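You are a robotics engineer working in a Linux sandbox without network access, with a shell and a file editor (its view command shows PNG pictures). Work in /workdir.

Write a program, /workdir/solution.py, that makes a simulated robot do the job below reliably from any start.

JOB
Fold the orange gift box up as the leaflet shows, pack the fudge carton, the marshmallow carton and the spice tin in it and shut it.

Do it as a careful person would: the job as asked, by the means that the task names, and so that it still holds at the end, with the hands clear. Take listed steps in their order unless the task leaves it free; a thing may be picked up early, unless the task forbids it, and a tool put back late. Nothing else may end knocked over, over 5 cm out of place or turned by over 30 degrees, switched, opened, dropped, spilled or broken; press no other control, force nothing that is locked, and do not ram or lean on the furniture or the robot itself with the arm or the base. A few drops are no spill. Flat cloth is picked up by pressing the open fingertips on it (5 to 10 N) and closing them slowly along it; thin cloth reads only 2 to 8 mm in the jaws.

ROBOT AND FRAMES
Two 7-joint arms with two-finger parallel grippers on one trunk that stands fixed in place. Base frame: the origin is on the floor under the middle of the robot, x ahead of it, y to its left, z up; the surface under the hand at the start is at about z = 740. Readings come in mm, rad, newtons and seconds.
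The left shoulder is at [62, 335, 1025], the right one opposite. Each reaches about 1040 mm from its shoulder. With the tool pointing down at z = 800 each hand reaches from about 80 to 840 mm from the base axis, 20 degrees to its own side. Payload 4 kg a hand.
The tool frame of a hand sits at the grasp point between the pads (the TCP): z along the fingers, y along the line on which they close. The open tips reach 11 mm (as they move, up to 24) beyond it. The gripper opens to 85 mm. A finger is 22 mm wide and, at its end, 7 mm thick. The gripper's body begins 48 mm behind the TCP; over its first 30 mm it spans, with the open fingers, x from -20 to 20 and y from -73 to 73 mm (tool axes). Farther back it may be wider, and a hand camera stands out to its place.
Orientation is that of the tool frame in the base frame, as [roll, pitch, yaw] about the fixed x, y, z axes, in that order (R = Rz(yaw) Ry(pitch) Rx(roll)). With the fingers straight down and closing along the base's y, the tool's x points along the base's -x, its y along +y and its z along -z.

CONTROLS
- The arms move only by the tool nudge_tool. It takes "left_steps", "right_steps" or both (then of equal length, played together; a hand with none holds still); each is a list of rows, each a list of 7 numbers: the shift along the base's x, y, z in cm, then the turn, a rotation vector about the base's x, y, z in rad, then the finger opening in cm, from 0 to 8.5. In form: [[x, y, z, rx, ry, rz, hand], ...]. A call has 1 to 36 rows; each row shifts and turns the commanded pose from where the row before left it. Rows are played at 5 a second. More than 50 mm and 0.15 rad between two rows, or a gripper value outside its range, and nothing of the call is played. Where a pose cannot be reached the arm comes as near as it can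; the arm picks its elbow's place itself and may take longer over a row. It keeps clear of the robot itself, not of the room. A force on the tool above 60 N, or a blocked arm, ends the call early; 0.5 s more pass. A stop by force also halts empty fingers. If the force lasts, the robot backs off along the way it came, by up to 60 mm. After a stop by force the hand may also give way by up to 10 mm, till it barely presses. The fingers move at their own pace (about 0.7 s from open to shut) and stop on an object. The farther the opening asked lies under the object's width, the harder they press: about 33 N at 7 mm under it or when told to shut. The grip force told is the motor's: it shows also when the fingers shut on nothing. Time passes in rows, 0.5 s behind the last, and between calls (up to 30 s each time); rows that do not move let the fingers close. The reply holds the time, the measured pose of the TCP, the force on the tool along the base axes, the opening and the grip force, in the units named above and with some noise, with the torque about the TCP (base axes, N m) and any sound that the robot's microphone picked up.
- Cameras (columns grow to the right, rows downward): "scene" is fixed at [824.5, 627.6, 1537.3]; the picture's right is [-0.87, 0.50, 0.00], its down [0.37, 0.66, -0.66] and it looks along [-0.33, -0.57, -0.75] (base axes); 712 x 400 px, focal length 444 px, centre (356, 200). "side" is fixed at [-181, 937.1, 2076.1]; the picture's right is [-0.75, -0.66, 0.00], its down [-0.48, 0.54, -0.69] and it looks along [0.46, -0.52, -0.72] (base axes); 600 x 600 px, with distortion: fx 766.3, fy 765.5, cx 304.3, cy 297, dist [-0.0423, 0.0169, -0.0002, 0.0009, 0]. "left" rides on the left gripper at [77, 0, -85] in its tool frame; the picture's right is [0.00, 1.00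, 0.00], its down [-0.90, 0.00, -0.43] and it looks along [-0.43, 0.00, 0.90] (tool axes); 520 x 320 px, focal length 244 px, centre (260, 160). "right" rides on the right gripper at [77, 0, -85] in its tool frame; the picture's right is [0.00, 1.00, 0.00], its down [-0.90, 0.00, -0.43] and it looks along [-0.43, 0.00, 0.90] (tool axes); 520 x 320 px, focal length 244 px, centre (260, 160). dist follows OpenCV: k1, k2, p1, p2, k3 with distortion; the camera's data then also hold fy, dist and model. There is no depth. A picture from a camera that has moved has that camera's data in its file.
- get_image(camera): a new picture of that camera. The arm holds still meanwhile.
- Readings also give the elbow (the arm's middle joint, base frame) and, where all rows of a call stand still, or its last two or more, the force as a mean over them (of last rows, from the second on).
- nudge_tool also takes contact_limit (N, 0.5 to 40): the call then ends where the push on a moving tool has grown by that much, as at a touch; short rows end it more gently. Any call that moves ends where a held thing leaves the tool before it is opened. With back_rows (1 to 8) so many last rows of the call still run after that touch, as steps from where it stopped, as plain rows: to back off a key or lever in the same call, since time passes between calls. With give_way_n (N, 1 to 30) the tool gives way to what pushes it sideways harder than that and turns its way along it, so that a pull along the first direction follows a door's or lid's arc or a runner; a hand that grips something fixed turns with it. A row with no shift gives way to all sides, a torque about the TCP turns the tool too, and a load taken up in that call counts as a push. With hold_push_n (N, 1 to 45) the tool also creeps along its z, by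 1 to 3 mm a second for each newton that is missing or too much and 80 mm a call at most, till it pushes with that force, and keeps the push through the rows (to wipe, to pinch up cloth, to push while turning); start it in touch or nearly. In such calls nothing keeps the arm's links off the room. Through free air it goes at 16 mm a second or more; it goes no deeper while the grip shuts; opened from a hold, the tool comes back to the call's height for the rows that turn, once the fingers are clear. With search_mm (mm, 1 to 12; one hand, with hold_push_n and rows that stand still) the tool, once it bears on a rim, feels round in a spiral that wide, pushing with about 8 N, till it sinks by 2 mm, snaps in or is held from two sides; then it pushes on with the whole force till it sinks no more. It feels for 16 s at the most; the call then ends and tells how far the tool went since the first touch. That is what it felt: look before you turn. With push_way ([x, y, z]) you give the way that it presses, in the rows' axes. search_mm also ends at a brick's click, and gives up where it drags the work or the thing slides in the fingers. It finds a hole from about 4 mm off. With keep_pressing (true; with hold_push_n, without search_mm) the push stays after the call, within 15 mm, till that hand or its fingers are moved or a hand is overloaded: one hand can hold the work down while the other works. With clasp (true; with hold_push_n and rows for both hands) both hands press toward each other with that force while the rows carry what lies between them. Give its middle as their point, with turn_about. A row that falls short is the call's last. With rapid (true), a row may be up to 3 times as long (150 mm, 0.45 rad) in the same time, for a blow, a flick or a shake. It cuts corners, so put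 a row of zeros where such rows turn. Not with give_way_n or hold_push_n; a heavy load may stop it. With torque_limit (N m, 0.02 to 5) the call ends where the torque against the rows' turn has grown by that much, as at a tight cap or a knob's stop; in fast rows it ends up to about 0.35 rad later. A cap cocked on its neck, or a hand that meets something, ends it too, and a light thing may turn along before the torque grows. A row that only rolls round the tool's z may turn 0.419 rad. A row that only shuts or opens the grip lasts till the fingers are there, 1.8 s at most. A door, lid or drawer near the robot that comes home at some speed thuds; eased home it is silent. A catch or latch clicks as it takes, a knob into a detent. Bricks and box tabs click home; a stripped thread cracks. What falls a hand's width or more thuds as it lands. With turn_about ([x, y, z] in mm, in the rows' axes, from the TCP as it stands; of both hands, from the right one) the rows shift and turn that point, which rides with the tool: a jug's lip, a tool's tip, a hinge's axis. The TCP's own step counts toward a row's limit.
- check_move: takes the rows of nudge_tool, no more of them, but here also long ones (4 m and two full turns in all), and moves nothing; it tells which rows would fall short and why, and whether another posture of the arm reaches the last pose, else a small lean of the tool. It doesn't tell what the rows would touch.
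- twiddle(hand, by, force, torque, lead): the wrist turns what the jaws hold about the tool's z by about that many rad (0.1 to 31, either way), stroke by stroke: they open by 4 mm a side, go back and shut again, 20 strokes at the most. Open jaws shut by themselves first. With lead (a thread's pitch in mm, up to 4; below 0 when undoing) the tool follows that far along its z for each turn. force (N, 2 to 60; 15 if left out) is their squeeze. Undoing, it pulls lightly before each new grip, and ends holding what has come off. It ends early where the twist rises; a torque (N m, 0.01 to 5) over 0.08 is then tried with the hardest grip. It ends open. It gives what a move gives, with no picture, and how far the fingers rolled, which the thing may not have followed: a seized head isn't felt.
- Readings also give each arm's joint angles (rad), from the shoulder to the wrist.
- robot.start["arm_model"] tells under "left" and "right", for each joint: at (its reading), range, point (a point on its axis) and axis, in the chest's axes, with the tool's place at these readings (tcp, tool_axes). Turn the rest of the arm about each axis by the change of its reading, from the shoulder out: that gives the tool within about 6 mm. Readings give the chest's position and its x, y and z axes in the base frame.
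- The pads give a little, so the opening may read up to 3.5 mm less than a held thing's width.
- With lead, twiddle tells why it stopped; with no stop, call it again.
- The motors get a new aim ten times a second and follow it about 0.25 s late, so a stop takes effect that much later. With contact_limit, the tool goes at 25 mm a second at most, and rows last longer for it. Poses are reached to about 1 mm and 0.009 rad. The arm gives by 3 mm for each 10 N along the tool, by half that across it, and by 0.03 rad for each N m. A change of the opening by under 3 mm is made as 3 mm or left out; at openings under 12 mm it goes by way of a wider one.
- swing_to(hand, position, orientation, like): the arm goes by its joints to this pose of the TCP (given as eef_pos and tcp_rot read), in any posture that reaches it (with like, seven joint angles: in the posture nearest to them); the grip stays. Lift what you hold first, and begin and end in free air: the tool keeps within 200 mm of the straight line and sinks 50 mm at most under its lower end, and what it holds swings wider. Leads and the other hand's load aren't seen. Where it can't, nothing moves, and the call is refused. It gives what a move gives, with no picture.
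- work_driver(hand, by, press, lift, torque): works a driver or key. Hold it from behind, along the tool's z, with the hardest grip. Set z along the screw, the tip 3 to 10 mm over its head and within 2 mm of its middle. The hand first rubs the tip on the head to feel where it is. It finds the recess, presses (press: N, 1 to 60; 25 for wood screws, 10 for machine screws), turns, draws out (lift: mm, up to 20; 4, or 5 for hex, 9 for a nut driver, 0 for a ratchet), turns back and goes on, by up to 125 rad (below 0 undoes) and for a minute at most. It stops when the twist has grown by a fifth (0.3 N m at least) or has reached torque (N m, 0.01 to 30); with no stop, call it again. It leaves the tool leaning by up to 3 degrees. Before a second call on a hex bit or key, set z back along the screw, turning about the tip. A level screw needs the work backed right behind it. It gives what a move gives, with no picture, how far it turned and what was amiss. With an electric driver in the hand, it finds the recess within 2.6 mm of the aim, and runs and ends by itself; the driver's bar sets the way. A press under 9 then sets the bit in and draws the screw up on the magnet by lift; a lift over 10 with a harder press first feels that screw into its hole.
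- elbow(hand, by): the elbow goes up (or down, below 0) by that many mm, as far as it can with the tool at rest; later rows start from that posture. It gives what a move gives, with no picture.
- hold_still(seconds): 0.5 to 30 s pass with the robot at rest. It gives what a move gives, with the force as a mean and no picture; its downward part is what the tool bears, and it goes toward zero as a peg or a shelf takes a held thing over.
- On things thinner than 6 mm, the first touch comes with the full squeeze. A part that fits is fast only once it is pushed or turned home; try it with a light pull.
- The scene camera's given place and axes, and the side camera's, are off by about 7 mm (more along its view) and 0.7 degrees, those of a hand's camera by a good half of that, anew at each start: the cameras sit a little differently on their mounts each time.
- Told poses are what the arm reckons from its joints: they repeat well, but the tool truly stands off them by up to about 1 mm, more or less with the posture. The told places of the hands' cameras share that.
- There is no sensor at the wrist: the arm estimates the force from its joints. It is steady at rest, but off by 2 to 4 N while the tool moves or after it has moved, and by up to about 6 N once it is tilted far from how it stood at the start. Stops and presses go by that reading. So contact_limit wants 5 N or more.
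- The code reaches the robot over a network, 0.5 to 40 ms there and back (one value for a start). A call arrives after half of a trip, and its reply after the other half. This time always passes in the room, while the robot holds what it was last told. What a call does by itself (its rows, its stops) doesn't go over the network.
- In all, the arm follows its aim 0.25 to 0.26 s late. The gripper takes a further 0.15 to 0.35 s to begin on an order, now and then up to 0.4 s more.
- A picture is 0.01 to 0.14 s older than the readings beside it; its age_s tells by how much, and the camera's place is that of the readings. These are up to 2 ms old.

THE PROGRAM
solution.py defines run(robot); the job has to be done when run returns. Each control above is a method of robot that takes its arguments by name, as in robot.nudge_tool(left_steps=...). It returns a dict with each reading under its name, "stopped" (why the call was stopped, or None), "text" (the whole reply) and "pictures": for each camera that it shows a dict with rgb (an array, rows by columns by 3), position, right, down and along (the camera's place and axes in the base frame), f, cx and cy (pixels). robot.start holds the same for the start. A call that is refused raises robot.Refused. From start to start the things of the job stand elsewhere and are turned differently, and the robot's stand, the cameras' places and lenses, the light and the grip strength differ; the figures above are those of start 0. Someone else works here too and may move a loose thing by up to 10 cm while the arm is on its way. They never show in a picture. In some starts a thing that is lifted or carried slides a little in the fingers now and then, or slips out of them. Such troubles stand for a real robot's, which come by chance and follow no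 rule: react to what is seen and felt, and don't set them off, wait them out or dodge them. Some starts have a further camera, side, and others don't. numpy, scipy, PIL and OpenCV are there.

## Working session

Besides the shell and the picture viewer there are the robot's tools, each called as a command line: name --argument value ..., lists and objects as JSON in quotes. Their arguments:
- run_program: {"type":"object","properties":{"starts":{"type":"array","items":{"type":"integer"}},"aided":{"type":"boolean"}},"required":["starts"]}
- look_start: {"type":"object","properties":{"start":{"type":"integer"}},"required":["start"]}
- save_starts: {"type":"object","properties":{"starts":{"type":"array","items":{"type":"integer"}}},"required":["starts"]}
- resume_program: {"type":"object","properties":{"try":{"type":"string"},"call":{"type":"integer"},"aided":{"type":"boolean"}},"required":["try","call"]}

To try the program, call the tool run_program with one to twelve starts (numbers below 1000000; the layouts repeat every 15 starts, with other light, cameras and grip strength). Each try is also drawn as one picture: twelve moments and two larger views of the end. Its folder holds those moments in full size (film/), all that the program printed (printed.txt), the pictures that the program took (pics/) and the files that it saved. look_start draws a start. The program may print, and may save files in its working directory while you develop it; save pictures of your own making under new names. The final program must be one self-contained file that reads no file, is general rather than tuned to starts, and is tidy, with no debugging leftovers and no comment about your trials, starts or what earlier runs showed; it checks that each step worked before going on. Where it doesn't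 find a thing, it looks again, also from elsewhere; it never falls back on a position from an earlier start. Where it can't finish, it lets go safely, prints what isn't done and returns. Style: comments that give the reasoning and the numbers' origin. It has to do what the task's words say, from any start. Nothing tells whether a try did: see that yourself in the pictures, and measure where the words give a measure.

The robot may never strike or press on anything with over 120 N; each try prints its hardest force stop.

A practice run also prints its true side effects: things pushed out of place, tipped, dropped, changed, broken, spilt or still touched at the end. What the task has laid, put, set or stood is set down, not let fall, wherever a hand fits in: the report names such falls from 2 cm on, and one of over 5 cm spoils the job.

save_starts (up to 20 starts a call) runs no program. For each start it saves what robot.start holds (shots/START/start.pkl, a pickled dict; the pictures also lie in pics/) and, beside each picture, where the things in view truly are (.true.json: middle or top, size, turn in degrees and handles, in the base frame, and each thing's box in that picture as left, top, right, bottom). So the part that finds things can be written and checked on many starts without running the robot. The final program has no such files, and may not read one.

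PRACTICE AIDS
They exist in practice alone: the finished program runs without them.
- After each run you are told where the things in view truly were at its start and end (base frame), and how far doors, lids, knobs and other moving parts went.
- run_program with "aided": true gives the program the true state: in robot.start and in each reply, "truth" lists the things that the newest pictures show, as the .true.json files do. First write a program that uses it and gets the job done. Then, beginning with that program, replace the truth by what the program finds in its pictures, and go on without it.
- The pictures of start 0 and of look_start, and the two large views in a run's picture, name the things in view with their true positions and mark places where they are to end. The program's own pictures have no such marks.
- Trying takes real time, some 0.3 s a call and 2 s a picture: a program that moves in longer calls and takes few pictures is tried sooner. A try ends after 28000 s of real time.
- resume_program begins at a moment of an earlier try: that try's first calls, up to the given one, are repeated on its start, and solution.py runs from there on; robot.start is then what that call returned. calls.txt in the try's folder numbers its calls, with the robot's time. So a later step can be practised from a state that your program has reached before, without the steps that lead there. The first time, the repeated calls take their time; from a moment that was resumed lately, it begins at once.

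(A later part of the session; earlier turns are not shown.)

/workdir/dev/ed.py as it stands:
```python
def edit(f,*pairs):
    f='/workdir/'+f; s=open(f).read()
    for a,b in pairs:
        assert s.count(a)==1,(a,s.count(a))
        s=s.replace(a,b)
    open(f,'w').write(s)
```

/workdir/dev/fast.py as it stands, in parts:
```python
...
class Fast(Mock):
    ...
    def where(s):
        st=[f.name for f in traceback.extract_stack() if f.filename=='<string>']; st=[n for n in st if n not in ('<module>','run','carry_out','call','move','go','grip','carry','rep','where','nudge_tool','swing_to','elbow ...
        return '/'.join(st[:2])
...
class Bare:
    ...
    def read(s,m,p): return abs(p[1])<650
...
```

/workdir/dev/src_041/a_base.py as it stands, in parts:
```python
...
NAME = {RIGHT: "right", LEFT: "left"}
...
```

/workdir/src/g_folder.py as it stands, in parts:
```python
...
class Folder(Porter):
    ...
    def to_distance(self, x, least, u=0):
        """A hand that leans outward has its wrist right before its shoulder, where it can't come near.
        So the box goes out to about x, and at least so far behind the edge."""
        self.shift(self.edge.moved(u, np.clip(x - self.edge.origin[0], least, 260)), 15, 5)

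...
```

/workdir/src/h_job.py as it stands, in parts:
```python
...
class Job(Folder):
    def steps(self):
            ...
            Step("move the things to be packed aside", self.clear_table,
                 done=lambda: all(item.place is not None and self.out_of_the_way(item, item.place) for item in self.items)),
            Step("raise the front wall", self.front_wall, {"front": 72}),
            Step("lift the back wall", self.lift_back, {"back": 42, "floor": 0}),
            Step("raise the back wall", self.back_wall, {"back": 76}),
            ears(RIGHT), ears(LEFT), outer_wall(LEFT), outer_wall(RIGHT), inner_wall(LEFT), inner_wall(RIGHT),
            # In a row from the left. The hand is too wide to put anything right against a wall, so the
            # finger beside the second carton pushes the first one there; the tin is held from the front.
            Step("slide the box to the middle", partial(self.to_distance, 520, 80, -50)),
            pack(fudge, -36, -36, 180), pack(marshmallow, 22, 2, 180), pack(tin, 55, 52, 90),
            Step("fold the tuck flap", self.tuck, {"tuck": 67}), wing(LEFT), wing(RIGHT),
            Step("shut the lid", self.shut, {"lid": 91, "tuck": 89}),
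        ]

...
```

```bash
cd /workdir; sed -n 1,240p src/g_folder.py
```

```text
# ---------------------------------------------------------------------------------------------
# Folding. Card springs back: a crease comes to rest at about 0.57 of the angle at which it was held
# for some seconds. So each one is folded far over, kept there, and then led back.

BOTH = {RIGHT: None, LEFT: None}
FLAT = np.vstack(box_solid([0] * (3 + len(CREASES)))) - TABLE * Z
MIDDLE = np.vstack(box_solid([0] * (3 + len(CREASES)), DOTS)).mean(0) * (1, 1, 0)   # of the blank's weight
# Inside corners of the blank's outline in which a shut hand's tip (14 by 22 mm) touches two edges,
# each with a step out of it. Two tips in facing corners hold the blank by its shape alone.
NOTCH, CORNER = np.array([(121, 127, 0), (16, 4, 0)]), np.array([(159.3, 73, 0), (9, 9, 0)])
GRIPS = np.array([pair[::order] for order in (1, -1) for pair in (   # for the right hand and the left
    (NOTCH, NOTCH * (-1, 1, 1)), (NOTCH, -CORNER), (NOTCH * (-1, 1, 1), CORNER * (1, -1, 1)),
    (CORNER, -CORNER), (CORNER * (1, -1, 1), CORNER * (-1, 1, 1)))])
# Creases seen along their length, as (distance from the box's middle, height).
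WALL_FOOT, SIDE_FOOT = (HALF_DEPTH, CARD / 2), (SIDE_CREASE, CARD / 2)


def swung(crease, angle, radius, off=0.0):
    """The point so far along a panel that has swung up by angle, and so far off it on its outer side."""
    return np.add(crease, (radius * cos(angle) + off * sin(angle), radius * sin(angle) - off * cos(angle)))


def stretched(hand, way):
    """The same place for shut tips that point straight down, but if it is far, with the hand leaning toward
    its shoulder: each degree gains 5.8 mm. The tips rise by as much as their near edge would dip."""
    inward = (SHOULDER[hand] - way.position) * (1, 1, 0)
    lean = np.clip((norm(inward) - 685) / 5.8, 0, 10)
    turn = rot(np.cross(Z, inward) / norm(inward), lean) @ way.turn
    return way._replace(position=way.position + tip_length(0) * (way.turn - turn)[:, 2] + 9 * sin(lean) * Z, turn=turn)


class Folder(Porter):
    def risks(self, frame):
        """For each of GRIPS, what speaks against holding the blank so when it lies at frame."""
        outline, tips = frame.world(FLAT), frame.world(GRIPS[:, :, 0] + GRIPS[:, :, 1])
        # It must stay clear of the robot's beam (x = 168), of the leaflet and of the things set aside.
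        near_things = (max(0, 190 - outline[:, 0].min()) + max(0, self.edge.local(outline)[:, 1].max() - 440)
                       + sum(max(0, 65 - np.linalg.norm(outline[:, :2] - item.place[:2], axis=1).min()) for item in self.items))
        off_table = self.edge.local(tips)[..., 1].min(1) < 5
        stretch = np.linalg.norm((tips - [SHOULDER[RIGHT], SHOULDER[LEFT]])[..., :2], axis=2).max(1)
        line = tips[:, 1] - tips[:, 0]                                # beyond 70 degrees the arms would cross
        possible = (stretch < 765) & (line[:, 1] > cos(70) * np.linalg.norm(line, axis=1)) & (tips[..., 0].min(1) > 240)
        return np.where(possible, 10 * near_things + 10 * off_table + (stretch - 680).clip(0) / 5, np.inf)

    def stroke(self, goal):
        """Plans the blank's way to goal in turns of 10 degrees, each at the best of many places, with as few
        changes of grip as can be. Gives the first grip and the frames to go through with it."""
        left = wrap(goal.yaw - self.box.yaw)
        places = [self.edge.world((u, v, 0)) for u in (-90, -45, 0, 45, 90) for v in range(90, 300, 20)]
        stations = [[self.box], *([Frame(*(place - rot(Z, yaw) @ MIDDLE)[:2], yaw) for place in places] for yaw in
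                                  self.box.yaw + np.linspace(0, left, 2 + int(abs(left) / 10))), [goal]]
        # Backward from the goal: the cost to go from each frame, with the grip kept and with a change allowed.
        cost, plan = self.risks(goal)[None], []
        for here, there in reversed(list(zip(stations, stations[1:]))):
            travel = np.linalg.norm(np.array([a.world(MIDDLE) for a in here])[:, None] - [b.world(MIDDLE) for b in there], axis=2)
            onward, risk = travel[..., None] / 30 + cost, np.array([self.risks(frame) for frame in here])
            kept = risk + onward.min(1)
            cost = np.minimum(kept, risk + 60 + kept.min(1, keepdims=True))
            plan.insert(0, (there, onward.argmin(1), kept > cost))
        grip, frames, index = kept[0].argmin(), [self.box], 0
        if np.isinf(kept[0, grip]):
            return None, None
        for there, following, change in plan:
            if change[index, grip] or abs(wrap(there[0].yaw - self.box.yaw)) > 110:   # as far as the wrists roll
                break
            index = following[index, grip]
            frames.append(there[index])
        return dict(zip((RIGHT, LEFT), GRIPS[grip])), frames

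    def slide_blank(self, goal):
        """A pad grips the card no better than the table does, so the blank is moved between two tips."""
        def paths(*stations, pace=45):
            return {hand: [stretched(hand, frame.pose(hand, (corner + out * step) * (hand, 1, 1) + z * Z,
                                                      attitude(cameras[hand]), pace=pace))
                           for frame, out, z in stations] for hand, (corner, step) in pins.items()}

        pins, frames = self.stroke(goal)
        if not pins:
            return self.drag_blank()
        heading = frames[0].yaw + wrap(frames[-1].yaw - frames[0].yaw) / 2 + 90
        cameras = {hand: 0 if abs(wrap(hand * heading - 30)) < 90 else 180 for hand in NAME}
        self.arms.move(paths((self.box, 1, 75)))
        if not self.locate([self.view(hand) for hand in NAME]) or self.box.gap(frames[0]) > 12:
            return None
        # Tips that don't bear on the table ride up on the card; but one that has to come over its edge must clear it.
        over_edge = min(self.edge.local(frame.world(corner))[1] for frame in frames for corner, _ in pins.values()) < 8
        z = 0.6 if over_edge else -1.3
        self.arms.move(paths((self.box, 1, 12)))
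        self.arms.move(paths((self.box, 1, z), (self.box, 0.4, z), (self.box, 0, z), pace=7))
        self.arms.move(paths(*((frame, 0, z) for frame in frames[1:]), pace=20))
        self.box = frames[-1]
        return self.arms.move(paths((self.box, 0.5, z + 1), (self.box, 0.8, 15), (self.box, 1, 60)))

    def drag_blank(self):
        """Where no two corners can be reached, pressed tips still take the blank part of their way."""
        middle = Frame(*self.box.world(MIDDLE)[:2])
        hand, way_home = RIGHT if middle.origin[1] < 0 else LEFT, self.edge.world((0, 170, 0)) - middle.origin
        down = middle.pose(hand, (0, 0, -2), attitude(0, 10, 25), pace=5)
        dragged = shifted(down, way_home * min(1, 120 / norm(way_home)), pace=15)
        self.arms.go(hand, backed(down, 80), backed(down, 15), down, dragged, backed(dragged, 80))

    def line_up(self):
        """Lays the blank square to the table's edge, with half of its front wall beyond it."""
        goal = self.edge.moved(v=90)
        for _ in range(7):
            if self.lies_at(goal, 6, 3):
                return
            self.slide_blank(goal)
            self.look(BOTH)
        raise Trouble("the blank could not be laid at the table's edge")

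    def shift(self, goal, depth, turn):
        """Slides the box by its raised front wall until it lies within these limits of goal."""
        for _ in range(5):
            if self.angles["floor"] > 8:                              # the lid outweighs the rest until it is well up
                self.hold_floor(LEFT, 90)
                self.lift_off(LEFT)
                self.angles["floor"] = 0
                self.look(BOTH, ["floor", "back"])
                continue
            if self.lies_at(goal, depth, turn):
                return
            wall = self.angles["front"]
            out, z = swung(WALL_FOOT, wall, 34)

            def at(frame, opening, back=0, pace=45):
                way = frame.pose(LEFT, (0, -out, z), attitude(90, 0, 90 - wall))
                return backed(way, back, pace)._replace(opening=opening)

            self.arms.go(LEFT, at(self.box, 36, 100), at(self.box, 36, 55))
            planned = self.box
            self.look({RIGHT: 90})
            if self.box.gap(planned) < 12:
                self.arms.go(LEFT, at(self.box, 36, pace=25))
                self.arms.grip(LEFT, 0)
                self.arms.move({LEFT: [at(goal, 0, pace=15)], RIGHT: [self.post(RIGHT, 90, goal)]})
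                self.arms.grip(LEFT, 30)
                self.box = goal
            self.arms.go(LEFT, backed(self.arms.aim[LEFT], 90))
            self.look(BOTH)
        raise Trouble("the box could not be slid into place")

    def to_edge(self, u=0):
        """With 42 mm of the floor beyond the edge a finger gets under the side flaps, and the box still lies firmly."""
        self.shift(self.edge.moved(u, 20), 5, 2.5)

    def to_distance(self, x, least, u=0):
        """A hand that leans outward has its wrist right before its shoulder, where it can't come near.
        So the box goes out to about x, and at least so far behind the edge."""
        self.shift(self.edge.moved(u, np.clip(x - self.edge.origin[0], least, 260)), 15, 5)

    def overhang(self, u):
        """Where the table's edge passes under the box, as v at this u."""
        return -self.edge.local(self.box.world((u, 0, 0)))[1]

    def poise(self, hand, path, camera):
        """Brings the hand that is to hold the box close over it, and the other to its post with its camera
        set for its work. The box is then checked, as it may have been moved while they were on their way."""
        planned = self.box
        self.arms.move({hand: path, -hand: [self.post(-hand, camera)]})
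        self.look({-hand: camera})
        if self.box.gap(planned) > 8:
            raise Trouble("the box has been moved")

    def hold_floor(self, hand, camera=None):
        """Presses the floor down with shut tips; 10 mm of the arm's give make about 20 N.
        Without a bearing for its camera, the other hand stays where it is."""
        def at(z, u=25, pace=45):
            return self.box.pose(hand, (u, 0, z), attitude(-90, 15), pace=pace)

        way_in = [self.post(hand, -90), at(110, 55), at(80)]
        if camera is not None:
            self.poise(hand, way_in, camera)
            way_in = []
        self.arms.go(hand, *way_in, at(16), at(-7, pace=5))

    def lift_off(self, hand):
        self.arms.go(hand, shifted(self.arms.aim[hand], 20 * Z), shifted(self.arms.aim[hand], 110 * Z))

    def front_wall(self):
        """One finger of the open left hand hooks under the overhanging wall and takes it over."""
        def hold(z, pace=45):      # leaning out of the other hand's way
            return self.box.pose(RIGHT, (-21, 14, z), attitude(0, 30, -20), pace=pace)

        def pad(out, z, pace=45):
            return self.box.pose(LEFT, (42, -out, z), attitude(90, 0, lean), 85, -1, pace)

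        def hook(angle, pace=45):  # the pad bears on the wall's edge, its tip 12 mm farther down
            out, z = swung(WALL_FOOT, angle, 55.3)
            return pad(out - 12 * sin(lean), z - 12 * cos(lean), pace)

        def push(angle):           # the tip bears on the wall's face
            return pad(*swung(WALL_FOOT, angle, 47, CARD / 2))

        lean = 35
        self.line_up()
        self.poise(RIGHT, [hold(60)], 90)
        self.arms.move({RIGHT: [hold(40), hold(12), hold(-6, 5)], LEFT: [pad(135, 110), pad(135, 40), pad(130, -12)]})
        self.arms.go(LEFT, hook(0, 6), *map(hook, (8, 16, 25, 35, 45)), *map(push, np.linspace(60, 138, 7)))
        self.arms.wait(4)
        self.arms.go(LEFT, *map(push, (120, 100, 80, 65)), pad(100, 95), self.post(LEFT))
        self.lift_off(RIGHT)

    def lift_back(self):
        """The right hand rocks the box over the table's edge, so that the lid rises and the left hand
        gets under its wing. Lifted by the lid, the card breaks at the back crease, which has the longer lever."""
        def rock(tilt, z, pace=45):
            turn, edge = rot(U, tilt), self.overhang(-40) * V
            return self.box.pose(RIGHT, edge + turn @ ((-40, -4, z) - edge), turn @ attitude(90, 20), 56, pace=pace)

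        def beside(u, z, pace=45):
            return self.box.pose(LEFT, (u, 196, z), attitude(90, 62), pace=pace)

        def under(angle, u=82, out=75, off=11):   # the tip leads, so that the knuckles don't bend the wing
            radius = np.interp(angle, (25, 55), (135, 100))           # nearer the lid's own crease, which is to stay straight
            return self.box.pose(LEFT, (u, *swung(WALL_FOOT, angle, radius, off)), rot(Z, np.clip(angle / 3 - 5, 0, 18)) @ attitude(90, out))

        self.to_edge()
        self.poise(RIGHT, [self.post(RIGHT, 90), rock(0, 85)], 90)
        self.arms.move({RIGHT: [rock(0, 50), rock(0, 14)], LEFT: [beside(175, 90), beside(165, 14)]})
        self.arms.go(RIGHT, rock(0, 0, 5), rock(7, 0), rock(14, 0))
        self.arms.go(LEFT, beside(100, 14, 20))
        self.arms.go(RIGHT, rock(7, -2), rock(0, -5), rock(-2, -7))
        self.arms.go(LEFT, under(15, 97, 62, 10), under(25, 90, 70, 12), *map(under, (35, 45, 55, 65, 75, 84)))
        self.arms.wait(4)
        self.arms.go(LEFT, *map(under, (70, 55, 40)), under(35, 200, 70), self.box.pose(LEFT, (230, 150, 150), attitude(45, 35)))
        self.arms.go(RIGHT, rock(0, 6, 6), rock(0, 16)._replace(opening=30), rock(0, 110)._replace(opening=30))

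    def pinched(self, hand, crease, spot, lean):
        """Waypoints of a hand that holds a flap by its faces and turns with it about a crease at (v, z).
        spot is where the tips are, from the crease, when the flap points straight up."""
        def way(angle, opening=0, back=0):
            turn = rot(U, angle)
            return backed(self.box.pose(hand, (0, *crease) + turn @ spot, turn @ attitude(-90, lean), opening), back)
        return way

    def back_wall(self):
        """The wall is taken far over by its left ear, while the table holds the floor."""
        self.to_distance(500, 20, 80)
```

```bash
cd /workdir; sed -n 240,460p src/g_folder.py
```

```text
        self.to_distance(500, 20, 80)
        self.hold_floor(RIGHT, -90)
        way = self.pinched(LEFT, WALL_FOOT, (126, 0, 27), 37)
        first = max(55, self.angles["back"]) - 90                     # any lower, and the hand meets the table
        aside = self.box.axes @ -U
        self.arms.go(LEFT, shifted(way(first, 45), 100 * aside + 80 * Z), shifted(way(first, 45, 20), 40 * aside), way(first, 45))
        self.arms.grip(LEFT, 0)
        self.lift_off(RIGHT)
        self.arms.go(RIGHT, self.box.pose(RIGHT, (210, -20, 170), attitude(-90, 25)))
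        self.arms.go(LEFT, *map(way, np.linspace(first, 45, 12)))
        self.arms.wait(4)
        self.arms.go(LEFT, *map(way, np.linspace(45, -12, 7)))
        self.arms.grip(LEFT, 35)
        self.arms.go(LEFT, way(-12, 35, 150))

    def ears(self, hand):
        """Shut tips sweep each ear round until it nearly lies on its wall, so that it rests at a right angle."""
        self.to_distance(470, 20)
        self.hold_floor(-hand, -185)
        turn = attitude(-185, 40)
        for end, wall in ((-1, self.angles["front"]), (1, self.angles["back"])):
            def at(angle, radius=41):
                # The tip's middle keeps off the card by half the tip's size across it.
                off = CARD / 2 + 11 * abs(cos(angle)) + 5 * abs(sin(angle))
                u, v = swung((EAR_CREASE, -HALF_DEPTH - 24 * cos(wall) / sin(wall)), angle, radius, off)
                return self.box.pose(hand, (u, -end * v, 24), turn)

            self.arms.go(hand, self.box.pose(hand, (185, end * 80, 34), turn), at(-12, 70), at(-12), *map(at, np.linspace(0, 162, 10)))
            self.arms.wait(3)
            self.arms.go(hand, *map(at, (145, 128, 110, 92, 75)), self.box.pose(hand, (180, end * 20, 34), turn))
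        self.arms.go(hand, self.box.pose(hand, (200, 0, 130), turn))
        self.lift_off(-hand)

    def roller(self, hand, near=0):
        """Three ways to place the hand that works a side flap, leaning outward: by (u, z) of its inner, upper
        tip, by where that tip is under the straight flap, and by (u, z) of both tips."""
        def at(tip, lean, opening=0, v=0):
            return self.box.pose(hand, (tip[0], v, tip[1]), attitude(180, lean, near), opening, 1)

        def flap(angle, radius, lean, opening=0, v=0):
            return at(swung(SIDE_FOOT, angle, radius, 9), lean, opening, v)

        def tips(inner, outer, v=0):
            across, up = np.subtract(inner, outer)
            return at(inner, math.degrees(math.atan2(up, -across)), math.hypot(across, up), v)

        return at, flap, tips

    def outer_wall(self, hand):
        """A finger hooks under the side flap where it overhangs, and stands it up to break its first crease."""
        self.to_edge(-40)
        self.hold_floor(-hand, -180)
        at, flap, tips = self.roller(hand, near=-15)                  # leaning back keeps the wrist off the shoulder
        upright, v = tips((110, 93), (130, 52)), self.overhang(hand * 210) - 26
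        self.arms.go(hand, at((250, 110), 50, 0, v), at((250, 40), 55, 0, v), at((245, -27), 55, 0, v), at((204, -27), 55, 0, v),
                     flap(-8, 105, 55, 0, v), flap(5, 104, 55, 0, v), flap(20, 102, 55, 0, v), flap(35, 100, 57, 0, -20),
                     flap(50, 97, 58, 20, -5), flap(65, 95, 60, 40), upright, tips((90, 91), (112, 51)))
        self.arms.wait(1.5)
        self.arms.go(hand, upright, flap(65, 95, 60, 40), flap(50, 95, 60, 20), flap(38, 100, 57), flap(36, 150, 55), at((230, 150), 35))
        self.lift_off(-hand)

    def pinch_wall(self, hand, v, z, camera):
        """Holds the box by a finished side wall. The hand leans to the front, or its back would push the lid."""
        def at(z, pace=45):
            return self.box.pose(hand, (95, v, z), attitude(180, 0, 10), 10, pace=pace)._replace(opening=36)

        self.poise(hand, [self.post(hand, 175), at(100)], camera)
        self.arms.go(hand, at(z, 25))
        self.arms.grip(hand, 0)

    def unpinch(self, hand):
        self.arms.grip(hand, 32)
        self.arms.go(hand, shifted(self.arms.aim[hand], 100 * Z))

    def inner_wall(self, hand):
        """The outer finger stands the wall up, the inner one rolls the flap over the ears and down,
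        and both pinch the double wall. The other hand holds the box by its side."""
        def on_ears(z, opening=85, pace=45):
            return self.box.pose(-hand, (96, 0, z), attitude(90), opening, pace=pace)

        self.to_distance(550, 80, -210 if hand == RIGHT else 80)
        second = self.angles["inner", -hand] > 60
        if second:
            self.pinch_wall(-hand, 12, 18, 175)
        else:
            self.poise(-hand, [self.post(-hand, 90), on_ears(95)], 175)
            self.arms.go(-hand, on_ears(70), on_ears(53, pace=4))
        at, flap, tips = self.roller(hand)
        rise = [at((230, 150), 35), flap(36, 140, 55), flap(33, 102, 60), flap(50, 100, 60, 20), flap(65, 97, 62, 40),
                tips((110, 93), (130, 52)), tips((99, 92), (120, 51))]
        roll = [tips((90, 91), (112, 51)), tips((78, 87), (102, 50)), tips((68, 78), (100, 50)), tips((64, 68), (100, 50)),
                tips((62, 60), (100, 50)), tips((62, 52), (100, 48), 3), tips((63, 43), (100, 43), 6),
                tips((66, 32), (100, 32), 10), tips((68, 22), (100, 22), 12), tips((69, 13), (100, 13), 12)]
        self.arms.call("elbow", hand=NAME[hand], by=-100)             # it has to be out for the wrist to roll this far
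        self.arms.go(hand, *rise)
        if not second:
            # Front and back wall still lean out, and the fold would jam on their raised ears. Fingers that press
            # the far ears down, closing as their corners come inward, draw both walls upright. Done any
            # sooner, this would bring the lid's flap into the wall's way.
            self.arms.go(-hand, on_ears(49, 74), on_ears(44, 62), on_ears(37, 48))
        self.arms.go(hand, *roll)
        rolled = norm(self.arms.measured(hand).position - roll[-1].position) < 8
        if not rolled:
            self.arms.go(hand, *reversed(rise + roll))
        if second:
            self.unpinch(-hand)
        else:
            self.lift_off(-hand)
        if not rolled:
            raise Trouble("the fold has jammed")
        self.set_tabs(hand)

    def set_tabs(self, hand):
        """While this hand pinches the double wall, the other one leans in from the inside and presses its top
        with 40 N. Pinched, the tabs stand just beyond their slots; they drop in as the pinch eases."""
        def on_top(u, z, pace=45):
            return self.box.pose(-hand, (-u, min(-33, pinch[1] - 42), z), attitude(180, 55), pace=pace)

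        def clicked():
            return self.arms.clicks > clicks

        clicks = self.arms.clicks
        self.arms.adopt(hand)
        if self.arms.grip(hand, 0) < CARD:
            raise Trouble("the wall is not between the fingers")
        folded = {("outer", hand): 90, ("top", hand): 80, ("inner", hand): 98, "front": 86, "back": 86}
        self.angles.update(folded)
        self.look({-hand: -180}, folded)
        # The top is only 10 mm wide, and the fingers that pinch it tell its place better than a picture.
        pinch = self.box.local(self.arms.measured(hand).position)
        self.box = self.box.moved(pinch[0] - hand * (SIDE_CREASE - 3.4))
        self.arms.go(-hand, on_top(-60, 120), on_top(50, 95))
        for u in (94.5, 93, 96.5):
            self.arms.go(-hand, on_top(u + 1.5, 80), on_top(u, 56, 4), on_top(u - 1.7, 41, 2.5))
            for opening in (13, 17, 0):
                if not clicked():
                    self.arms.grip(hand, opening)
            self.arms.go(-hand, on_top(u + 1.5, 68, 8), on_top(u + 1.5, 80))
            if clicked():
                break
        self.arms.go(-hand, on_top(0, 120), self.post(-hand))
        if clicked():
            return self.unpinch(hand)
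        self.hold_floor(-hand)     # a loose flap wedges itself between the fingers, and they would lift the box
        self.unpinch(hand)
        self.lift_off(-hand)
        raise Trouble("the tabs did not click")

    def tuck(self):
        """The left hand takes the flap at the top of the upright lid by its faces and bends it forward."""
        self.to_distance(520, 80, -50)
        self.pinch_wall(RIGHT, -35, 38, -90)
        way = self.pinched(LEFT, self.on_lid(TUCK_CREASE - LID_CREASE), (52, 0, 22), 70)
        first = self.angles["back"] + self.angles["lid"] + self.angles["tuck"] - 90
        self.arms.go(LEFT, way(first, 45, 130), way(first, 45, 60), way(first, 45))
        self.arms.grip(LEFT, 0)
        self.arms.go(LEFT, *map(way, np.linspace(first, 122, 16)))
        self.arms.wait(4)
        self.arms.go(LEFT, *map(way, np.linspace(122, 72, 7)))
        self.arms.grip(LEFT, 35)
        self.arms.go(LEFT, way(72, 35, 130))
        self.unpinch(RIGHT)

    def on_lid(self, distance):
        """(v, z) of the lid so far from its crease."""
        crease = swung(WALL_FOOT, self.angles["back"], LID_CREASE - HALF_DEPTH)
        return swung(crease, self.angles["back"] + self.angles["lid"], distance)

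    def wing(self, hand):
        """Like an ear, but the lid gives way to the push, so the tips lead by up to 12 mm."""
        self.pinch_wall(-hand, -35, 38, 0)
        crease, turn = self.on_lid(72)[0], attitude(0, 75)

        def at(angle):
            u, v = swung((WING_CREASE, -crease), angle, 39, CARD / 2 + 11 * abs(cos(angle)) + 2 * abs(sin(angle)))
            lead = 12 * sin(np.clip(2 * angle, 0, 180)) - 9 * max(0, angle - 90) / 68
            return self.box.pose(hand, (u, -v - lead, 132), turn)

        self.arms.go(hand, self.box.pose(hand, (200, crease - 10, 150), turn), self.box.pose(hand, (190, crease + 25, 135), turn),
                     *map(at, (*range(-15, 91, 15), *np.linspace(105, 158, 5))))
        self.arms.wait(3)
        self.arms.go(hand, *map(at, (140, 120, 100, 80)), self.box.pose(hand, (170, 10, 135), turn))
        self.unpinch(-hand)

    def shut(self):
        """The open left hand brings the lid forward with its rear finger and curls the tuck flap with
        its front one, so that the flap goes in behind the front wall. The right hand steadies the box."""
        def brace(u, z, pace=45):
            return self.box.pose(RIGHT, (u, -25, z), attitude(90, 82), pace=pace)

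        def on_lid(angle, distance=93, off=CARD / 2):
            return swung(swung(WALL_FOOT, 90, LID_CREASE - HALF_DEPTH), 90 + angle, distance, off)

        def rear(tip, lean, opening, pace=45):
            return self.box.pose(LEFT, (0, *tip), attitude(90, 0, lean), opening, 1, pace)

        def both(angle, tuck, radius=32):
            line = on_lid(angle) - swung(on_lid(angle, TUCK_CREASE - LID_CREASE, 0), 90 + angle + tuck, radius, CARD / 2)
            return rear(on_lid(angle), math.degrees(math.atan2(line[1], line[0])), norm(line))

        self.poise(RIGHT, [self.post(RIGHT, 90), brace(150, 110), brace(93, 88)], 90)
        self.arms.go(RIGHT, brace(93, 62, 5))
        self.arms.go(LEFT, rear((80, 260), 0, 85), rear((80, 160), 0, 85), rear(on_lid(-5), 0, 85),
                     *(rear(on_lid(angle), lean, 85) for angle, lean in ((10, -4), (20, -10), (30, -16), (38, -22), (45, -25))))
        self.arms.grip(LEFT, 52)  # the front tip is now over the flap's crease, and comes down on its outer face
        self.arms.go(LEFT, both(46, 66), both(48, 80), both(50, 92), both(53, 104), both(56, 114), both(58, 118),
                     both(62, 118), both(66, 116), both(70, 113, 30), both(74, 110, 28))
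        self.arms.go(LEFT, *(rear(on_lid(angle), lean, 60) for angle, lean in ((75, 12), (79, 0), (84, -8), (88, -10))),
                     rear(on_lid(93), -10, 60, 4))
        self.arms.wait(4)
        self.arms.move({LEFT: [rear(on_lid(80), -10, 60), rear((0, 200), 0, 60)], RIGHT: [brace(93, 92), brace(170, 130)]})
```

```bash
cd /workdir; cat dev/fast.py dev/mock.py dev/harness.py dev/build.py
```

```text
# kinematics only: min-norm controller as fitted to the logs, no pictures
import sys; ARG=sys.argv[1:]
src=open('/workdir/dev/mock.py').read(); exec(src[:src.index("IK='noik'")])
c=open('/workdir/dev/ctl.py').read(); exec(c[c.index('def step'):c.index('def replay')])
WALL=[630,705,722,735,845,812,765,822,805,735,680,685,760,712,718]
class Fast(Mock):
    def rep(s):
        r=super().rep()
        for h in NAME:
            p,R,P,A=s.kin[h].fk(s.q[h]); r[NAME[h]+'_elbow']=P[3]
        return r
    def where(s):
        st=[f.name for f in traceback.extract_stack() if f.filename=='<string>']; st=[n for n in st if n not in ('<module>','run','carry_out','call','move','go','grip','carry','rep','where','nudge_tool','swing_to','elbow','note','swing','<dictcomp>','<listcomp>')]
        return '/'.join(st[:2])
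    def note(s,h,e=0):
        k=s.kin[h]; q=s.q[h]; p,R,P,A=k.fk(q); m=np.minimum(q-k.rng[:,0],k.rng[:,1]-q); d=s.bad.setdefault((s.where(),NAME[h][0]),dict(y=0,m=9,j=0,e=0,j2=9,j6=9,z=2000))
        d['y']=max(d['y'],-h*P[3][1],-h*P[5][1]); d['e']=max(d['e'],e); d['j2']=min(d['j2'],q[1]); d['j6']=min(d['j6'],q[5]); d['z']=min(d['z'],P[3][2])
        if m.min()<d['m']: d['m'],d['j']=m.min(),m.argmin()+1
    def swing_to(s,hand,position,orientation,like):
        h=1 if hand=='right' else -1; s.w[h][:2]=np.array(position),Rot.from_euler('xyz',orientation).as_matrix(); q=np.array(like); old=s.q[h]
        for i in range(25): q=step(s.kin[h],q,*s.w[h][:2],null=lambda q,P,A:.4*(like-q))
        s.q[h]=q; s.note(h); s.swings.append(f"{s.where()}:{hand[0]}{abs(q-old).max():.1f}"); s.t+=3; return s.rep()
    def nudge_tool(s,left_steps=None,right_steps=None,contact_limit=None):
        for h,rows in ((1,right_steps),(-1,left_steps)):
            k=s.kin[h]; lo,hi=k.rng.T
            for r in rows or []:
                assert norm(r[:3])<=5 and norm(r[3:6])<=.15 and 0<=r[6]<=8.5 and len(rows)<=36
                w=s.w[h]; w[0]=w[0]+np.array(r[:3])*10; w[1]=Rot.from_rotvec(r[3:6]).as_matrix()@w[1]; w[2]=r[6]*10
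                s.q[h]=step(k,s.q[h],w[0],w[1],null=lambda q,P,A:-.5*((q-hi+.35).clip(0)+(q-lo-.35).clip(None,0)))
                p,R,*_=k.fk(s.q[h]); s.note(h,norm(p-w[0])+300*norm(Rot.from_matrix(R@w[1].T).as_rotvec()))
            if rows and TRACE and TRACE in s.where(): print(s.where(),NAME[h][0],s.q[h].round(1),k.fk(s.q[h])[2][3].round())
        s.t+=len(left_steps or right_steps)*.2+.5; r=s.rep()
        if 'noclick' not in ARG and any(x[0][6]==1.3 for x in (left_steps,right_steps) if x): r['text']+='\nheard: click'
        return r
    def elbow(s,hand,by):
        h=1 if hand=='right' else -1; k=s.kin[h]; z=k.fk(s.q[h])[2][3][2]+by
        for i in range(200):
            if k.fk(s.q[h])[2][3][2]<z: break
            s.q[h]=step(k,s.q[h],*s.w[h][:2],null=lambda q,P,A:.05*np.eye(7)[2]*np.sign(q[2]))
        s.note(h); return s.rep()
    def get_image(s,camera): s.pics+=1; return {'pictures':{camera:None},'text':'','stopped':None}
class Bare:
    bare=None
    def read(s,m,p): return abs(p[1])<650
class Blind(Job):
    def view(s,hand): s.arms.call('get_image',camera=NAME[hand]); return Bare()
    def locate(s,views,folded=()): return True
    def sight(s,item,views,least=0):
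        if item.place is None: t=s.arms.robot.T[item.name]; item.place=np.array([*t['centre'][:2],t['yaw'],0.])
        return True
    def survey(s):
        for h in NAME: s.arms.swing(h,ROOM.pose(h,VANTAGES[0][:3],attitude(VANTAGES[0][3])))
        for v in VANTAGES[:3]: s.overview(*v)
        b=s.arms.robot.T['orange gift box']; s.box=Frame(*b['centre'][:2],b['yaw']); s.edge=Frame(XE[s.arms.robot.n],0)
    def locked(s,*a): return True
TRACE=next((a[2:] for a in ARG if a.startswith('t=')),None)
def one(n):
    r=Fast(n); r.swings=[]; Blind(r).run(); return n,r.t,r.calls,r.swings,r.bad
if __name__=='__main__':
    from multiprocessing import Pool
    N=[int(a) for a in ARG if a.isdigit()] or range(15); A={}
    for n,t,c,sw,bad in (Pool(2).map(one,N) if len(N)>1 else map(one,N)):
        print(n,'t',round(t),'calls',c,len(sw),'swings',[x for x in sw[2:] if float(x[-3:])>1.3] if 'v' not in ARG else sw)
        for k,d in bad.items():
            f=[]
            if d['y']>(560 if k[1]=='r' else 700): f.append(f"y{d['y']:.0f}")
            if d['e']>1: f.append(f"ERR{d['e']:.0f}")
            if d['m']<.12: f.append(f"j{d['j']}lim{d['m']:.2f}")
            if d['j2']<0: f.append('j2flip')
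            if d['j6']<0: f.append('j6flip')
            if d['z']<930: f.append(f"z{d['z']:.0f}")
            if f: A.setdefault(k,[]).append(f"{n}:"+','.join(f))
    for k,v in A.items(): print(k,' '.join(v))
# offline smoke test: kinematic robot; the world is what the program believes (after its first look)
import glob,sys,time,pickle,traceback
exec(''.join(open(f).read() for f in sorted(glob.glob('/workdir/src/*.py'))))
np.set_printoptions(precision=1,suppress=True,linewidth=200)
sys.path.insert(0,'/workdir/dev'); from layouts import layout
XE=[340,391,342,390,437,392,482,280,489,339,290,295,437,320,335]
Rot=Rotation
class Kin:
    def __init__(s,start,h):
        m=start['arm_model'][NAME[h]]
        C=np.array(start['chest axes'],float).T; c=np.array(start['chest position'],float)
        s.q0=np.array(m['at']); s.rng=np.array(m['range'])
        s.pt=np.array(m['point'])@C.T+c; s.ax=np.array([C@a/norm(a) for a in np.array(m['axis'])])
        s.p0=C@np.array(m['tcp'])+c; s.R0=C@np.array(m['tool_axes']).T
    def fk(s,q):
        Rs=Rot.from_rotvec(s.ax*(q-s.q0)[:,None]).as_matrix(); R=np.eye(3); t=np.zeros(3); P=[];A=[]
        for Ri,pt,ax in zip(Rs,s.pt,s.ax):
            P.append(R@pt+t);A.append(R@ax); t=t+R@(pt-Ri@pt); R=R@Ri
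        return R@s.p0+t,R@s.R0,np.array(P),np.array(A)
    def ik(s,p,R,q,it=6):
        q=np.array(q,float); mid=s.rng.mean(1); half=np.ptp(s.rng,axis=1)/2
        for i in range(it):
            pp,RR,P,A=s.fk(q); e=np.r_[(p-pp)/300,Rot.from_matrix(R@RR.T).as_rotvec()]
            J=np.vstack([np.cross(A,pp-P).T/300,A.T]); Ji=J.T@np.linalg.inv(J@J.T+1e-4*np.eye(6))
            x=(q-mid)/half; g=-x**9*.2-np.array([0,0,.3*q[2],0,0,0,0]); d=Ji@e+(np.eye(7)-Ji@J)@g*(i<it-2)
            q=np.clip(q+d/max(1,np.abs(d).max()/.3),s.rng[:,0]+.02,s.rng[:,1]-.02)
        return q,norm(e[:3])*300,norm(e[3:]),P[3]
class Mock:
    class Refused(Exception): pass
    def __init__(s,n):
        s.n=n; st=pickle.load(open(f'/workdir/shots/{n}/start.pkl','rb')); s.T=layout(n); s.t=0; s.calls=0; s.pics=0; s.bad={}
        s.kin={h:Kin(st,h) for h in NAME}; s.q={h:np.array(st[NAME[h]+'_joint angles']) for h in NAME}; s.el={h:np.zeros(3) for h in NAME}
        s.w={h:[np.array(st[NAME[h]+'_eef_pos'],float),Rot.from_euler('xyz',st[NAME[h]+'_tcp_rot']).as_matrix(),85.] for h in NAME}
        s.start=s.rep()
    def rep(s):
        r={'t':s.t,'stopped':None,'text':''}; s.calls+=1
        for h in NAME:
            p,R,o=s.w[h]; n=NAME[h]
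            if any(abs(o-(w-8))<1e-6 for w in (42,49,60,70)): o+=6
            r.update({n+'_eef_pos':p.copy(),n+'_tcp_rot':Rot.from_matrix(R).as_euler('xyz'),n+'_opening':o,n+'_force':np.zeros(3),n+'_elbow':s.el[h],n+'_joint angles':s.q[h]})
        return r
    def swing_to(s,hand,position,orientation,like):
        h=1 if hand=='right' else -1; s.w[h][:2]=np.array(position),Rot.from_euler('xyz',orientation).as_matrix()
        s.q[h],*_=s.kin[h].ik(*s.w[h][:2],like,60); return s.rep()
    def nudge_tool(s,left_steps=None,right_steps=None,contact_limit=None):
        fr=[f for f in traceback.extract_stack() if f.name not in ('call','move','go','grip','carry','nudge_tool')][-1]
        for h,rows in ((1,right_steps),(-1,left_steps)):
            for r in rows or []:
                assert norm(r[:3])<=5 and norm(r[3:6])<=.15 and 0<=r[6]<=8.5 and len(rows)<=36
                w=s.w[h]; w[0]=w[0]+np.array(r[:3])*10; w[1]=Rot.from_rotvec(r[3:6]).as_matrix()@w[1]; w[2]=r[6]*10
                if IK:
                    s.q[h],e,a,s.el[h]=s.kin[h].ik(w[0],w[1],s.q[h]); k=s.kin[h]
                    if e>1 or a>.01:
                        s.q[h],e,a,s.el[h]=min((k.ik(w[0],w[1],[0,.3,0,1.6,0,1.3,j],40) for j in (-2,0,2)),key=lambda r:r[1]+100*r[2]); e=max(e,1.01)
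                    m=np.minimum(s.q[h]-k.rng[:,0],k.rng[:,1]-s.q[h])
                    if e>1 or a>.01 or m.min()<.1: s.bad[(fr.name,fr.lineno,NAME[h])]=max(s.bad.get((fr.name,fr.lineno,NAME[h]),(0,)),(round(e+a*100,1),f'j{m.argmin()+1}',round(float(m.min()),2),round(norm(w[0]-310*w[1][:,2]-SHOULDER[h]))))
        s.t+=len(left_steps or right_steps)*.2+.5; return s.rep()
    def hold_still(s,seconds): s.t+=seconds; return s.rep()
    def get_image(s,camera):
        s.pics+=1; p,R,o=s.w[1 if camera=='right' else -1]; A=R@np.array([[0,1,0],[-.9026,0,-.4305],[-.4305,0,.9026]]).T
        pic=dict(position=p+R@[77,0,-85],right=A[:,0],down=A[:,1],along=A[:,2],f=244.4,cx=260,cy=160,rgb=np.full((320,520,3),200,np.uint8))
        v=View.__new__(View); v.eye=Eye(); v.f=244.4; v.centre=np.array([260,160]); v.told_place=pic['position']; v.told_axes=A; v.shape=(320,520)
        g=v.ground(np.stack(np.meshgrid(np.arange(520)+.5,np.arange(320)+.5),-1)); im=np.where((g[...,0]<XE[s.n])[...,None],[150.,115,85],[200.,200,200])
        J=s.job; b=s.T['orange gift box']
        def put(pieces,c):
            a=v.paint(pieces,2)[...,None]; im[:]=im*(1-a)+a*np.array(c)
        put(box_solid(J.state(J.box or Frame(*b['centre'][:2],b['yaw']))),(230,130,50))
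        for i,c in zip(J.items,((25,25,25),(30,120,60),(90,40,140))):
            pl=i.place if i.place is not None else [*s.T[i.name]['centre'][:2],s.T[i.name]['yaw'],0]
            put(item_solid(pl,i.size,i.is_round),c)
            if i.colour=='warm': put(item_solid([*pl[:3],pl[3]+29],(30,10,1),False),(230,130,50))
        pic['rgb']=im.astype(np.uint8); return {'pictures':{camera:pic},'text':'','stopped':None}
IK='noik' not in sys.argv
for n in [int(a) for a in sys.argv[1:] if a.isdigit()]:
    t=time.time(); r=Mock(n); r.job=Job(r); r.job.run(); print(n,'xe',XE[n],'t',round(r.t),'calls',r.calls,'pics',r.pics,'cpu',round(time.time()-t))
    for k,v in r.bad.items(): print('    ',k,v)


# ======================= DEV HARNESS =======================
import json, time, traceback
np.set_printoptions(precision=1, suppress=True, linewidth=220)
def tname(n):
    if isinstance(n, str): return {"floor": "-", "front": "front wall", "back": "back wall", "lid": "lid", "tuck": "tuck flap"}[n]
    return NAME[n[1]] + " " + {"wing": "lid wing", "outer": "outer wall", "top": "wall top", "inner": "inner wall"}.get(n[0], n[0])
def short(n): return n[:2] if isinstance(n, str) else NAME[n[1]][0].upper() + "".join(w[0] for w in n[0].split())
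JL = []; LOG = []; _print = print
def log(*a): LOG.append(" ".join(map(str, a)))
def print(*a): log(*a); _print(*a)
class DevArms(Arms):
    n = 0; truth = {}
    def call(self, control, **a):
        try: rep = super().call(control, **a)
        except Trouble: print("  REFUSED", control); raise
        self.n += 1; self.note(rep)
        odd = [l for l in rep["text"].split("\n") if l.strip() and not l.startswith(("t:", "left_", "right_", "chest", "left joints", "right joints", "stops so far"))]
        fr = [f for f in traceback.extract_stack() if f.name not in ("call", "move", "go", "grip", "carry", "wait", "swing")][-1]
        if odd and control != "get_image":
            log(f"  #{self.n} {fr.name}:{fr.lineno} TEXT", [l[:230] for l in odd])
        big = {h: round(norm(self.reading(h, "force"))) for h in NAME}
        if max(big.values()) > 32: log(f"  #{self.n} force", big)
        if control != "get_image":
            JL.append(dict(n=self.n, t=rep["t"], fn=fr.name, line=fr.lineno, control=control, args=a, q={h: self.reading(h, "joint angles").tolist() for h in NAME},
                           el={h: self.reading(h, "elbow").tolist() for h in NAME}, f={h: self.reading(h, "force").tolist() for h in NAME},
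                           p={h: self.reading(h, "eef_pos").tolist() for h in NAME}, r={h: self.reading(h, "tcp_rot").tolist() for h in NAME},
                           o={h: float(self.reading(h, "opening")) for h in NAME}))
        return rep
    def note(self, rep):
        t = rep.get("truth")
        if t:
            for x in (t["things"] if isinstance(t, dict) else t): self.truth[x["name"].replace("orange gift box ", "")] = dict(x, n=self.n)
class Dev(Job):
    def __init__(self, robot):
        super().__init__(robot); self.arms = DevArms(robot); self.arms.note(robot.start)
    def report(self, state, share):
        T = self.arms.truth; b = T.get("orange gift box"); o = f"  #{self.arms.n} look q{share:.2f} at {state[:3]}"
        if b: o += f" err{np.r_[state[:2] - b['centre'][:2], wrap(state[2] - b['yaw'])]}" + (f" TILT{b['tilt']}" if b['tilt'] > 2 else "")
        for n, a in zip(CREASES, state[3:]):
            t = T.get(tname(n)); t = t["now"] if t and t["n"] >= self.arms.n - 1 and "now" in t else None
            if abs(a) > 5 or (t and abs(t) > 5): o += f" {short(n)}{a:.0f}" + ("" if t is None else f"/{t:.0f}")
        log(o)
    def sight(self, item, views, least=0.66):
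        S = sorted((round(float(s[0]), 2) for v in views for s in item_sightings(item, v, lambda p: CARD * self.in_box(p), lambda p: True)), reverse=True)
        ok = super().sight(item, views, least); t = self.arms.truth.get(item.name)
        if ok or S: log(f"  #{self.arms.n} {item.name[:5]} {S[:3]}", *([item.place[:3], item.size[1], t and np.r_[item.place[:2] - t["centre"][:2], wrap(item.place[2] - t["yaw"], 180)]] if ok else ["no"]))
        return ok
    def save(self, k):
        d = dict(k=k, n=self.arms.n, eyes={h: [e.white.tolist(), e.mount.tolist()] for h, e in self.eyes.items()}, state=self.state().tolist(),
                 edge=[*self.edge.origin[:2].tolist(), float(self.edge.yaw)],
                 items=[[None if i.place is None else list(map(float, i.place)), i.size, i.is_round, i.handled] for i in self.items],
                 aim={h: [w.position.tolist(), w.turn.tolist(), float(w.opening)] for h, w in self.arms.aim.items()})
        json.dump(d, open(f"state_{k}.json", "w"))
    def restore(self, d):
        for h, (w, m) in d["eyes"].items(): self.eyes[int(h)].white, self.eyes[int(h)].mount = np.float32(w), np.array(m)
        self.box, self.angles, self.edge = Frame(*d["state"][:3]), dict(zip(CREASES, [0.0] * (len(CREASES) + 3 - len(d["state"])) + d["state"][3:])), Frame(*d["edge"])
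        for i, (p, s, r, hd) in zip(self.items, d["items"]): i.place, i.size, i.is_round, i.handled = None if p is None else np.array(p), tuple(s), r, hd
        for h, (p, R, o) in d["aim"].items(): self.arms.aim[int(h)] = Way(np.array(p), np.array(R), o)
        self.arms.n = d["n"]
    def run(self):
        steps = self.steps(); first = 0; t0 = time.time()
        try:
            d = None
            for c in RESUME:
                if abs(c["t"] - self.arms.reply["t"]) < 0.3: d = c
            if d: self.restore(d); first = d["k"]
            else:
                assert self.arms.reply["t"] < 1, self.arms.reply["t"]
                self.survey(); self.report(self.state(), 0); log("edge", self.edge.origin[0], self.edge.yaw, [e.mount for e in self.eyes.values()])
            for k in range(first, min(LAST + 1, len(steps))):
                log(f"STEP {k} {steps[k].what} #{self.arms.n} t={self.arms.reply['t']:.2f} real={time.time() - t0:.0f}"); self.save(k)
                self.carry_out(steps[k])
            print(f"STEP {k + 1} END #{self.arms.n} t={self.arms.reply['t']:.2f} real={time.time() - t0:.0f}"); self.save(k + 1)
        except Trouble as trouble:
            print("STOPPED", trouble)
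        except Exception:
            print(traceback.format_exc())
        open("log.txt", "w").write("\n".join(LOG) + "\n"); json.dump(JL, open("joints.json", "w"))
    def carry_out(self, step):
        self.fails = 0
        super().carry_out(step)
    def let_go(self):
        self.fails += 1
        if self.fails > MAXFAIL: raise Trouble("dev: enough")
        super().let_go()
def run(robot):
    Dev(robot).run()
#!/usr/bin/env python
"""build.py final | build.py LAST [run:step ...]"""
import sys,glob,json,re,py_compile
src=''.join(open(f).read() for f in sorted(glob.glob('/workdir/src/*.py')))
if sys.argv[1]!='final':
    R=[]
    for a in sys.argv[2:]:
        r,k=a.split(':'); d=glob.glob(f'/workdir/runs/{r}*')[0]
        s=json.load(open(glob.glob(f'{d}/**/state_{k}.json',recursive=True)[0]))
        s['t']=float(re.search(rf'STEP {k} .* t=([\d.]+)',open(d+'/printed.txt').read()+''.join(open(f).read() for f in glob.glob(d+'/log.txt'))).group(1)); R.append(s); print(d,'call',s['n'],'t',s['t'])
    src+=f'\nLAST={sys.argv[1]}\nMAXFAIL=2\nRESUME={R!r}\n'+open('/workdir/dev/harness.py').read()
open('/workdir/solution.py','w').write(src); py_compile.compile('/workdir/solution.py',doraise=True)
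```

```bash
cd /workdir; python - <<'E'
s=open('dev/fast.py').read()
s=s.replace("""r[NAME[h]+'_elbow']=P[3]
        return r""","""r[NAME[h]+'_elbow']=P[3]
        if 'set_tabs' in s.where():
            for n in NAME.values(): r[n+'_opening']=max(9,r[n+'_opening'])
        return r""")
open('dev/fast.py','w').write(s)
E
nproc; time python dev/fast.py
```

```text
2
The box is folded, packed and shut.
The box is folded, packed and shut.
The box is folded, packed and shut.
The box is folded, packed and shut.
The box is folded, packed and shut.
The box is folded, packed and shut.
The box is folded, packed and shut.
The box is folded, packed and shut.
The box is folded, packed and shut.
The box is folded, packed and shut.
The box is folded, packed and shut.
The box is folded, packed and shut.
The box is folded, packed and shut.
The box is folded, packed and shut.
The box is folded, packed and shut.
0 t 618 calls 296 13 swings []
1 t 631 calls 306 14 swings ['look/settle:l2.6']
2 t 655 calls 313 15 swings []
3 t 632 calls 303 14 swings []
4 t 607 calls 293 10 swings []
5 t 631 calls 303 14 swings []
6 t 612 calls 302 10 swings []
7 t 643 calls 303 14 swings ['outer_wall/to_edge:l1.4']
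8 t 615 calls 302 10 swings []
9 t 613 calls 294 11 swings []
10 t 645 calls 312 14 swings []
11 t 622 calls 295 12 swings []
12 t 612 calls 295 12 swings []
13 t 629 calls 293 13 swings []
14 t 642 calls 304 15 swings []
('look/settle', 'r') 0:y572 1:y575 2:y577 3:y572 4:y578 5:y573 6:y564 7:y581 8:y563 9:y575 10:y574 11:y580 12:y577 13:y576 14:y573
('lift_back', 'r') 0:j6flip 1:j6flip 2:j6flip 3:j6flip 4:j6flip 5:j6flip 7:j6flip 9:j6flip 10:j6flip 11:j6flip 12:j6flip 13:j6flip 14:j6flip
('back_wall', 'l') 0:ERR2 7:ERR2 10:ERR2 11:ERR2 13:ERR2 14:ERR2
('inner_wall', 'r') 0:y561 1:y562 2:y562 3:y562 4:y562 5:y562 7:y565 9:y562 10:y561 11:y562 12:y562 13:y562 14:y562
('inner_wall', 'l') 0:z911 1:z926 2:z912 3:z925 5:z927 7:z895 9:z910 10:z896 11:z899 13:z904 14:z908
('shut/poise', 'r') 0:y590 1:y595 2:y597 3:y589 4:y598 5:y591 6:y581 7:y601 8:y580 9:y593 10:y593 11:y600 12:y597 13:y596 14:y590
('shut', 'r') 0:y599 1:y602 2:y604 3:y599 4:y605 5:y600 6:y589 7:y607 8:y587 9:y602 10:y601 11:y607 12:y604 13:y603 14:y600
('shut', 'l') 0:j6flip 1:j6flip 2:j6flip 3:j6flip 4:j6flip 5:j6flip 6:j6flip 7:j6flip 8:j6flip 9:j6flip 10:j6flip 11:j6flip 12:j6flip 13:j6flip 14:j6flip
('look/settle', 'l') 1:j6flip
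('front_wall', 'l') 1:j6flip 3:j6flip 4:j6flip 5:j6flip 6:j6flip 8:j6flip 12:j6flip
('outer_wall/to_edge', 'l') 7:j2flip 10:j2flip 11:j2flip
('outer_wall', 'r') 7:j4lim0.08 10:j4lim0.11
('inner_wall/to_distance', 'l') 7:j2flip 10:j2flip 11:j2flip
real	1m45.594s
user	3m16.213s
sys	0m1.422s
```

```bash
cd /workdir; python dev/fast.py 0 t=shut | head -60
```

```text
shut/poise r [-0.6  1.4 -0.7  1.8 -0.9  0.8  2.7] [ 399. -566. 1104.]
shut/poise l [-0.4  0.5 -0.3  1.6 -0.5  1.2  1.9] [ 238.  408. 1398.]
shut/poise l [-0.4  0.5 -0.3  1.6 -0.5  1.2  1.9] [ 238.  408. 1398.]
shut r [-0.6  1.5 -0.7  1.8 -0.9  0.8  2.7] [ 403. -567. 1078.]
shut l [ 0.4  0.9 -0.2  1.  -0.1  1.6  1. ] [ 369.  213. 1285.]
shut l [ 0.4  0.9 -0.2  1.  -0.1  1.6  1. ] [ 369.  213. 1285.]
shut l [ 1.6  0.8  1.   2.2  0.7 -0.1 -0.1] [  58.   15. 1304.]
shut l [ 0.3  0.8 -0.4  1.5  0.2  1.   0.8] [ 353.  242. 1314.]
shut r [-0.7  1.3 -0.7  1.8 -0.8  1.   2.6] [ 355. -599. 1155.]
shut l [ 0.3  0.6 -0.4  1.4  0.2  1.2  0.8] [ 282.  261. 1375.]
The box is folded, packed and shut.
0 t 618 calls 296 13 swings []
('look/settle', 'r') 0:y572
('lift_back', 'r') 0:j6flip
('back_wall', 'l') 0:ERR2
('inner_wall', 'r') 0:y561
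('inner_wall', 'l') 0:z911
('shut/poise', 'r') 0:y590
('shut', 'r') 0:y599
('shut', 'l') 0:j6flip
```

```bash
cd /workdir; python - <<'E'
import sys; sys.path.insert(0,'dev')
from ed import edit
edit('src/h_job.py',("partial(self.to_distance, 520, 80, -50)","partial(self.to_distance, 520, 80, -120)"))
edit('src/g_folder.py',("self.to_distance(520, 80, -50)","self.to_distance(520, 80, -120)"))
E
python dev/fast.py 0 6 7 8 | tail -16; python dev/fast.py 0 t=shut | head -12
```

```text
0 t 620 calls 297 14 swings []
6 t 617 calls 304 12 swings []
7 t 645 calls 304 15 swings ['outer_wall/to_edge:l1.4']
8 t 617 calls 303 11 swings []
('look/settle', 'r') 0:y561 7:y568
('lift_back', 'r') 0:j6flip 7:j6flip
('back_wall', 'l') 0:ERR2 7:ERR2
('inner_wall', 'r') 0:y561 7:y565
('inner_wall', 'l') 0:z911 7:z895
('shut/poise', 'r') 0:y573 6:y560 7:y583
('shut', 'r') 0:y585 6:y570 7:y592 8:y568
('shut', 'l') 0:j6flip 6:j6flip 7:j6flip 8:j6flip
('front_wall', 'l') 6:j6flip 8:j6flip
('outer_wall/to_edge', 'l') 7:j2flip
('outer_wall', 'r') 7:j4lim0.08
('inner_wall/to_distance', 'l') 7:j2flip
shut/poise r [-0.5  1.5 -0.9  1.8 -1.   0.6  2.7] [ 421. -542. 1064.]
shut/poise l [-0.5  0.5 -0.4  1.5 -0.4  1.3  1.9] [ 236.  435. 1392.]
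shut/poise l [-0.5  0.5 -0.4  1.5 -0.4  1.3  1.9] [ 236.  435. 1392.]
shut r [-0.5  1.5 -0.9  1.8 -0.9  0.6  2.7] [ 423. -542. 1039.]
shut l [ 0.2  0.8 -0.2  1.2 -0.   1.5  1.1] [ 365.  260. 1306.]
shut l [ 0.2  0.8 -0.2  1.2 -0.   1.5  1.1] [ 365.  260. 1306.]
shut l [ 1.5  0.9  1.1  2.4  0.6 -0.4  0.1] [  78.    9. 1297.]
shut l [ 0.1  0.8 -0.5  1.6  0.3  1.   0.8] [ 354.  301. 1325.]
shut r [-0.7  1.3 -0.9  1.8 -0.9  0.8  2.6] [ 379. -585. 1124.]
shut l [ 0.1  0.5 -0.6  1.5  0.3  1.2  0.9] [ 273.  315. 1387.]
The box is folded, packed and shut.
0 t 620 calls 297 14 swings []
```

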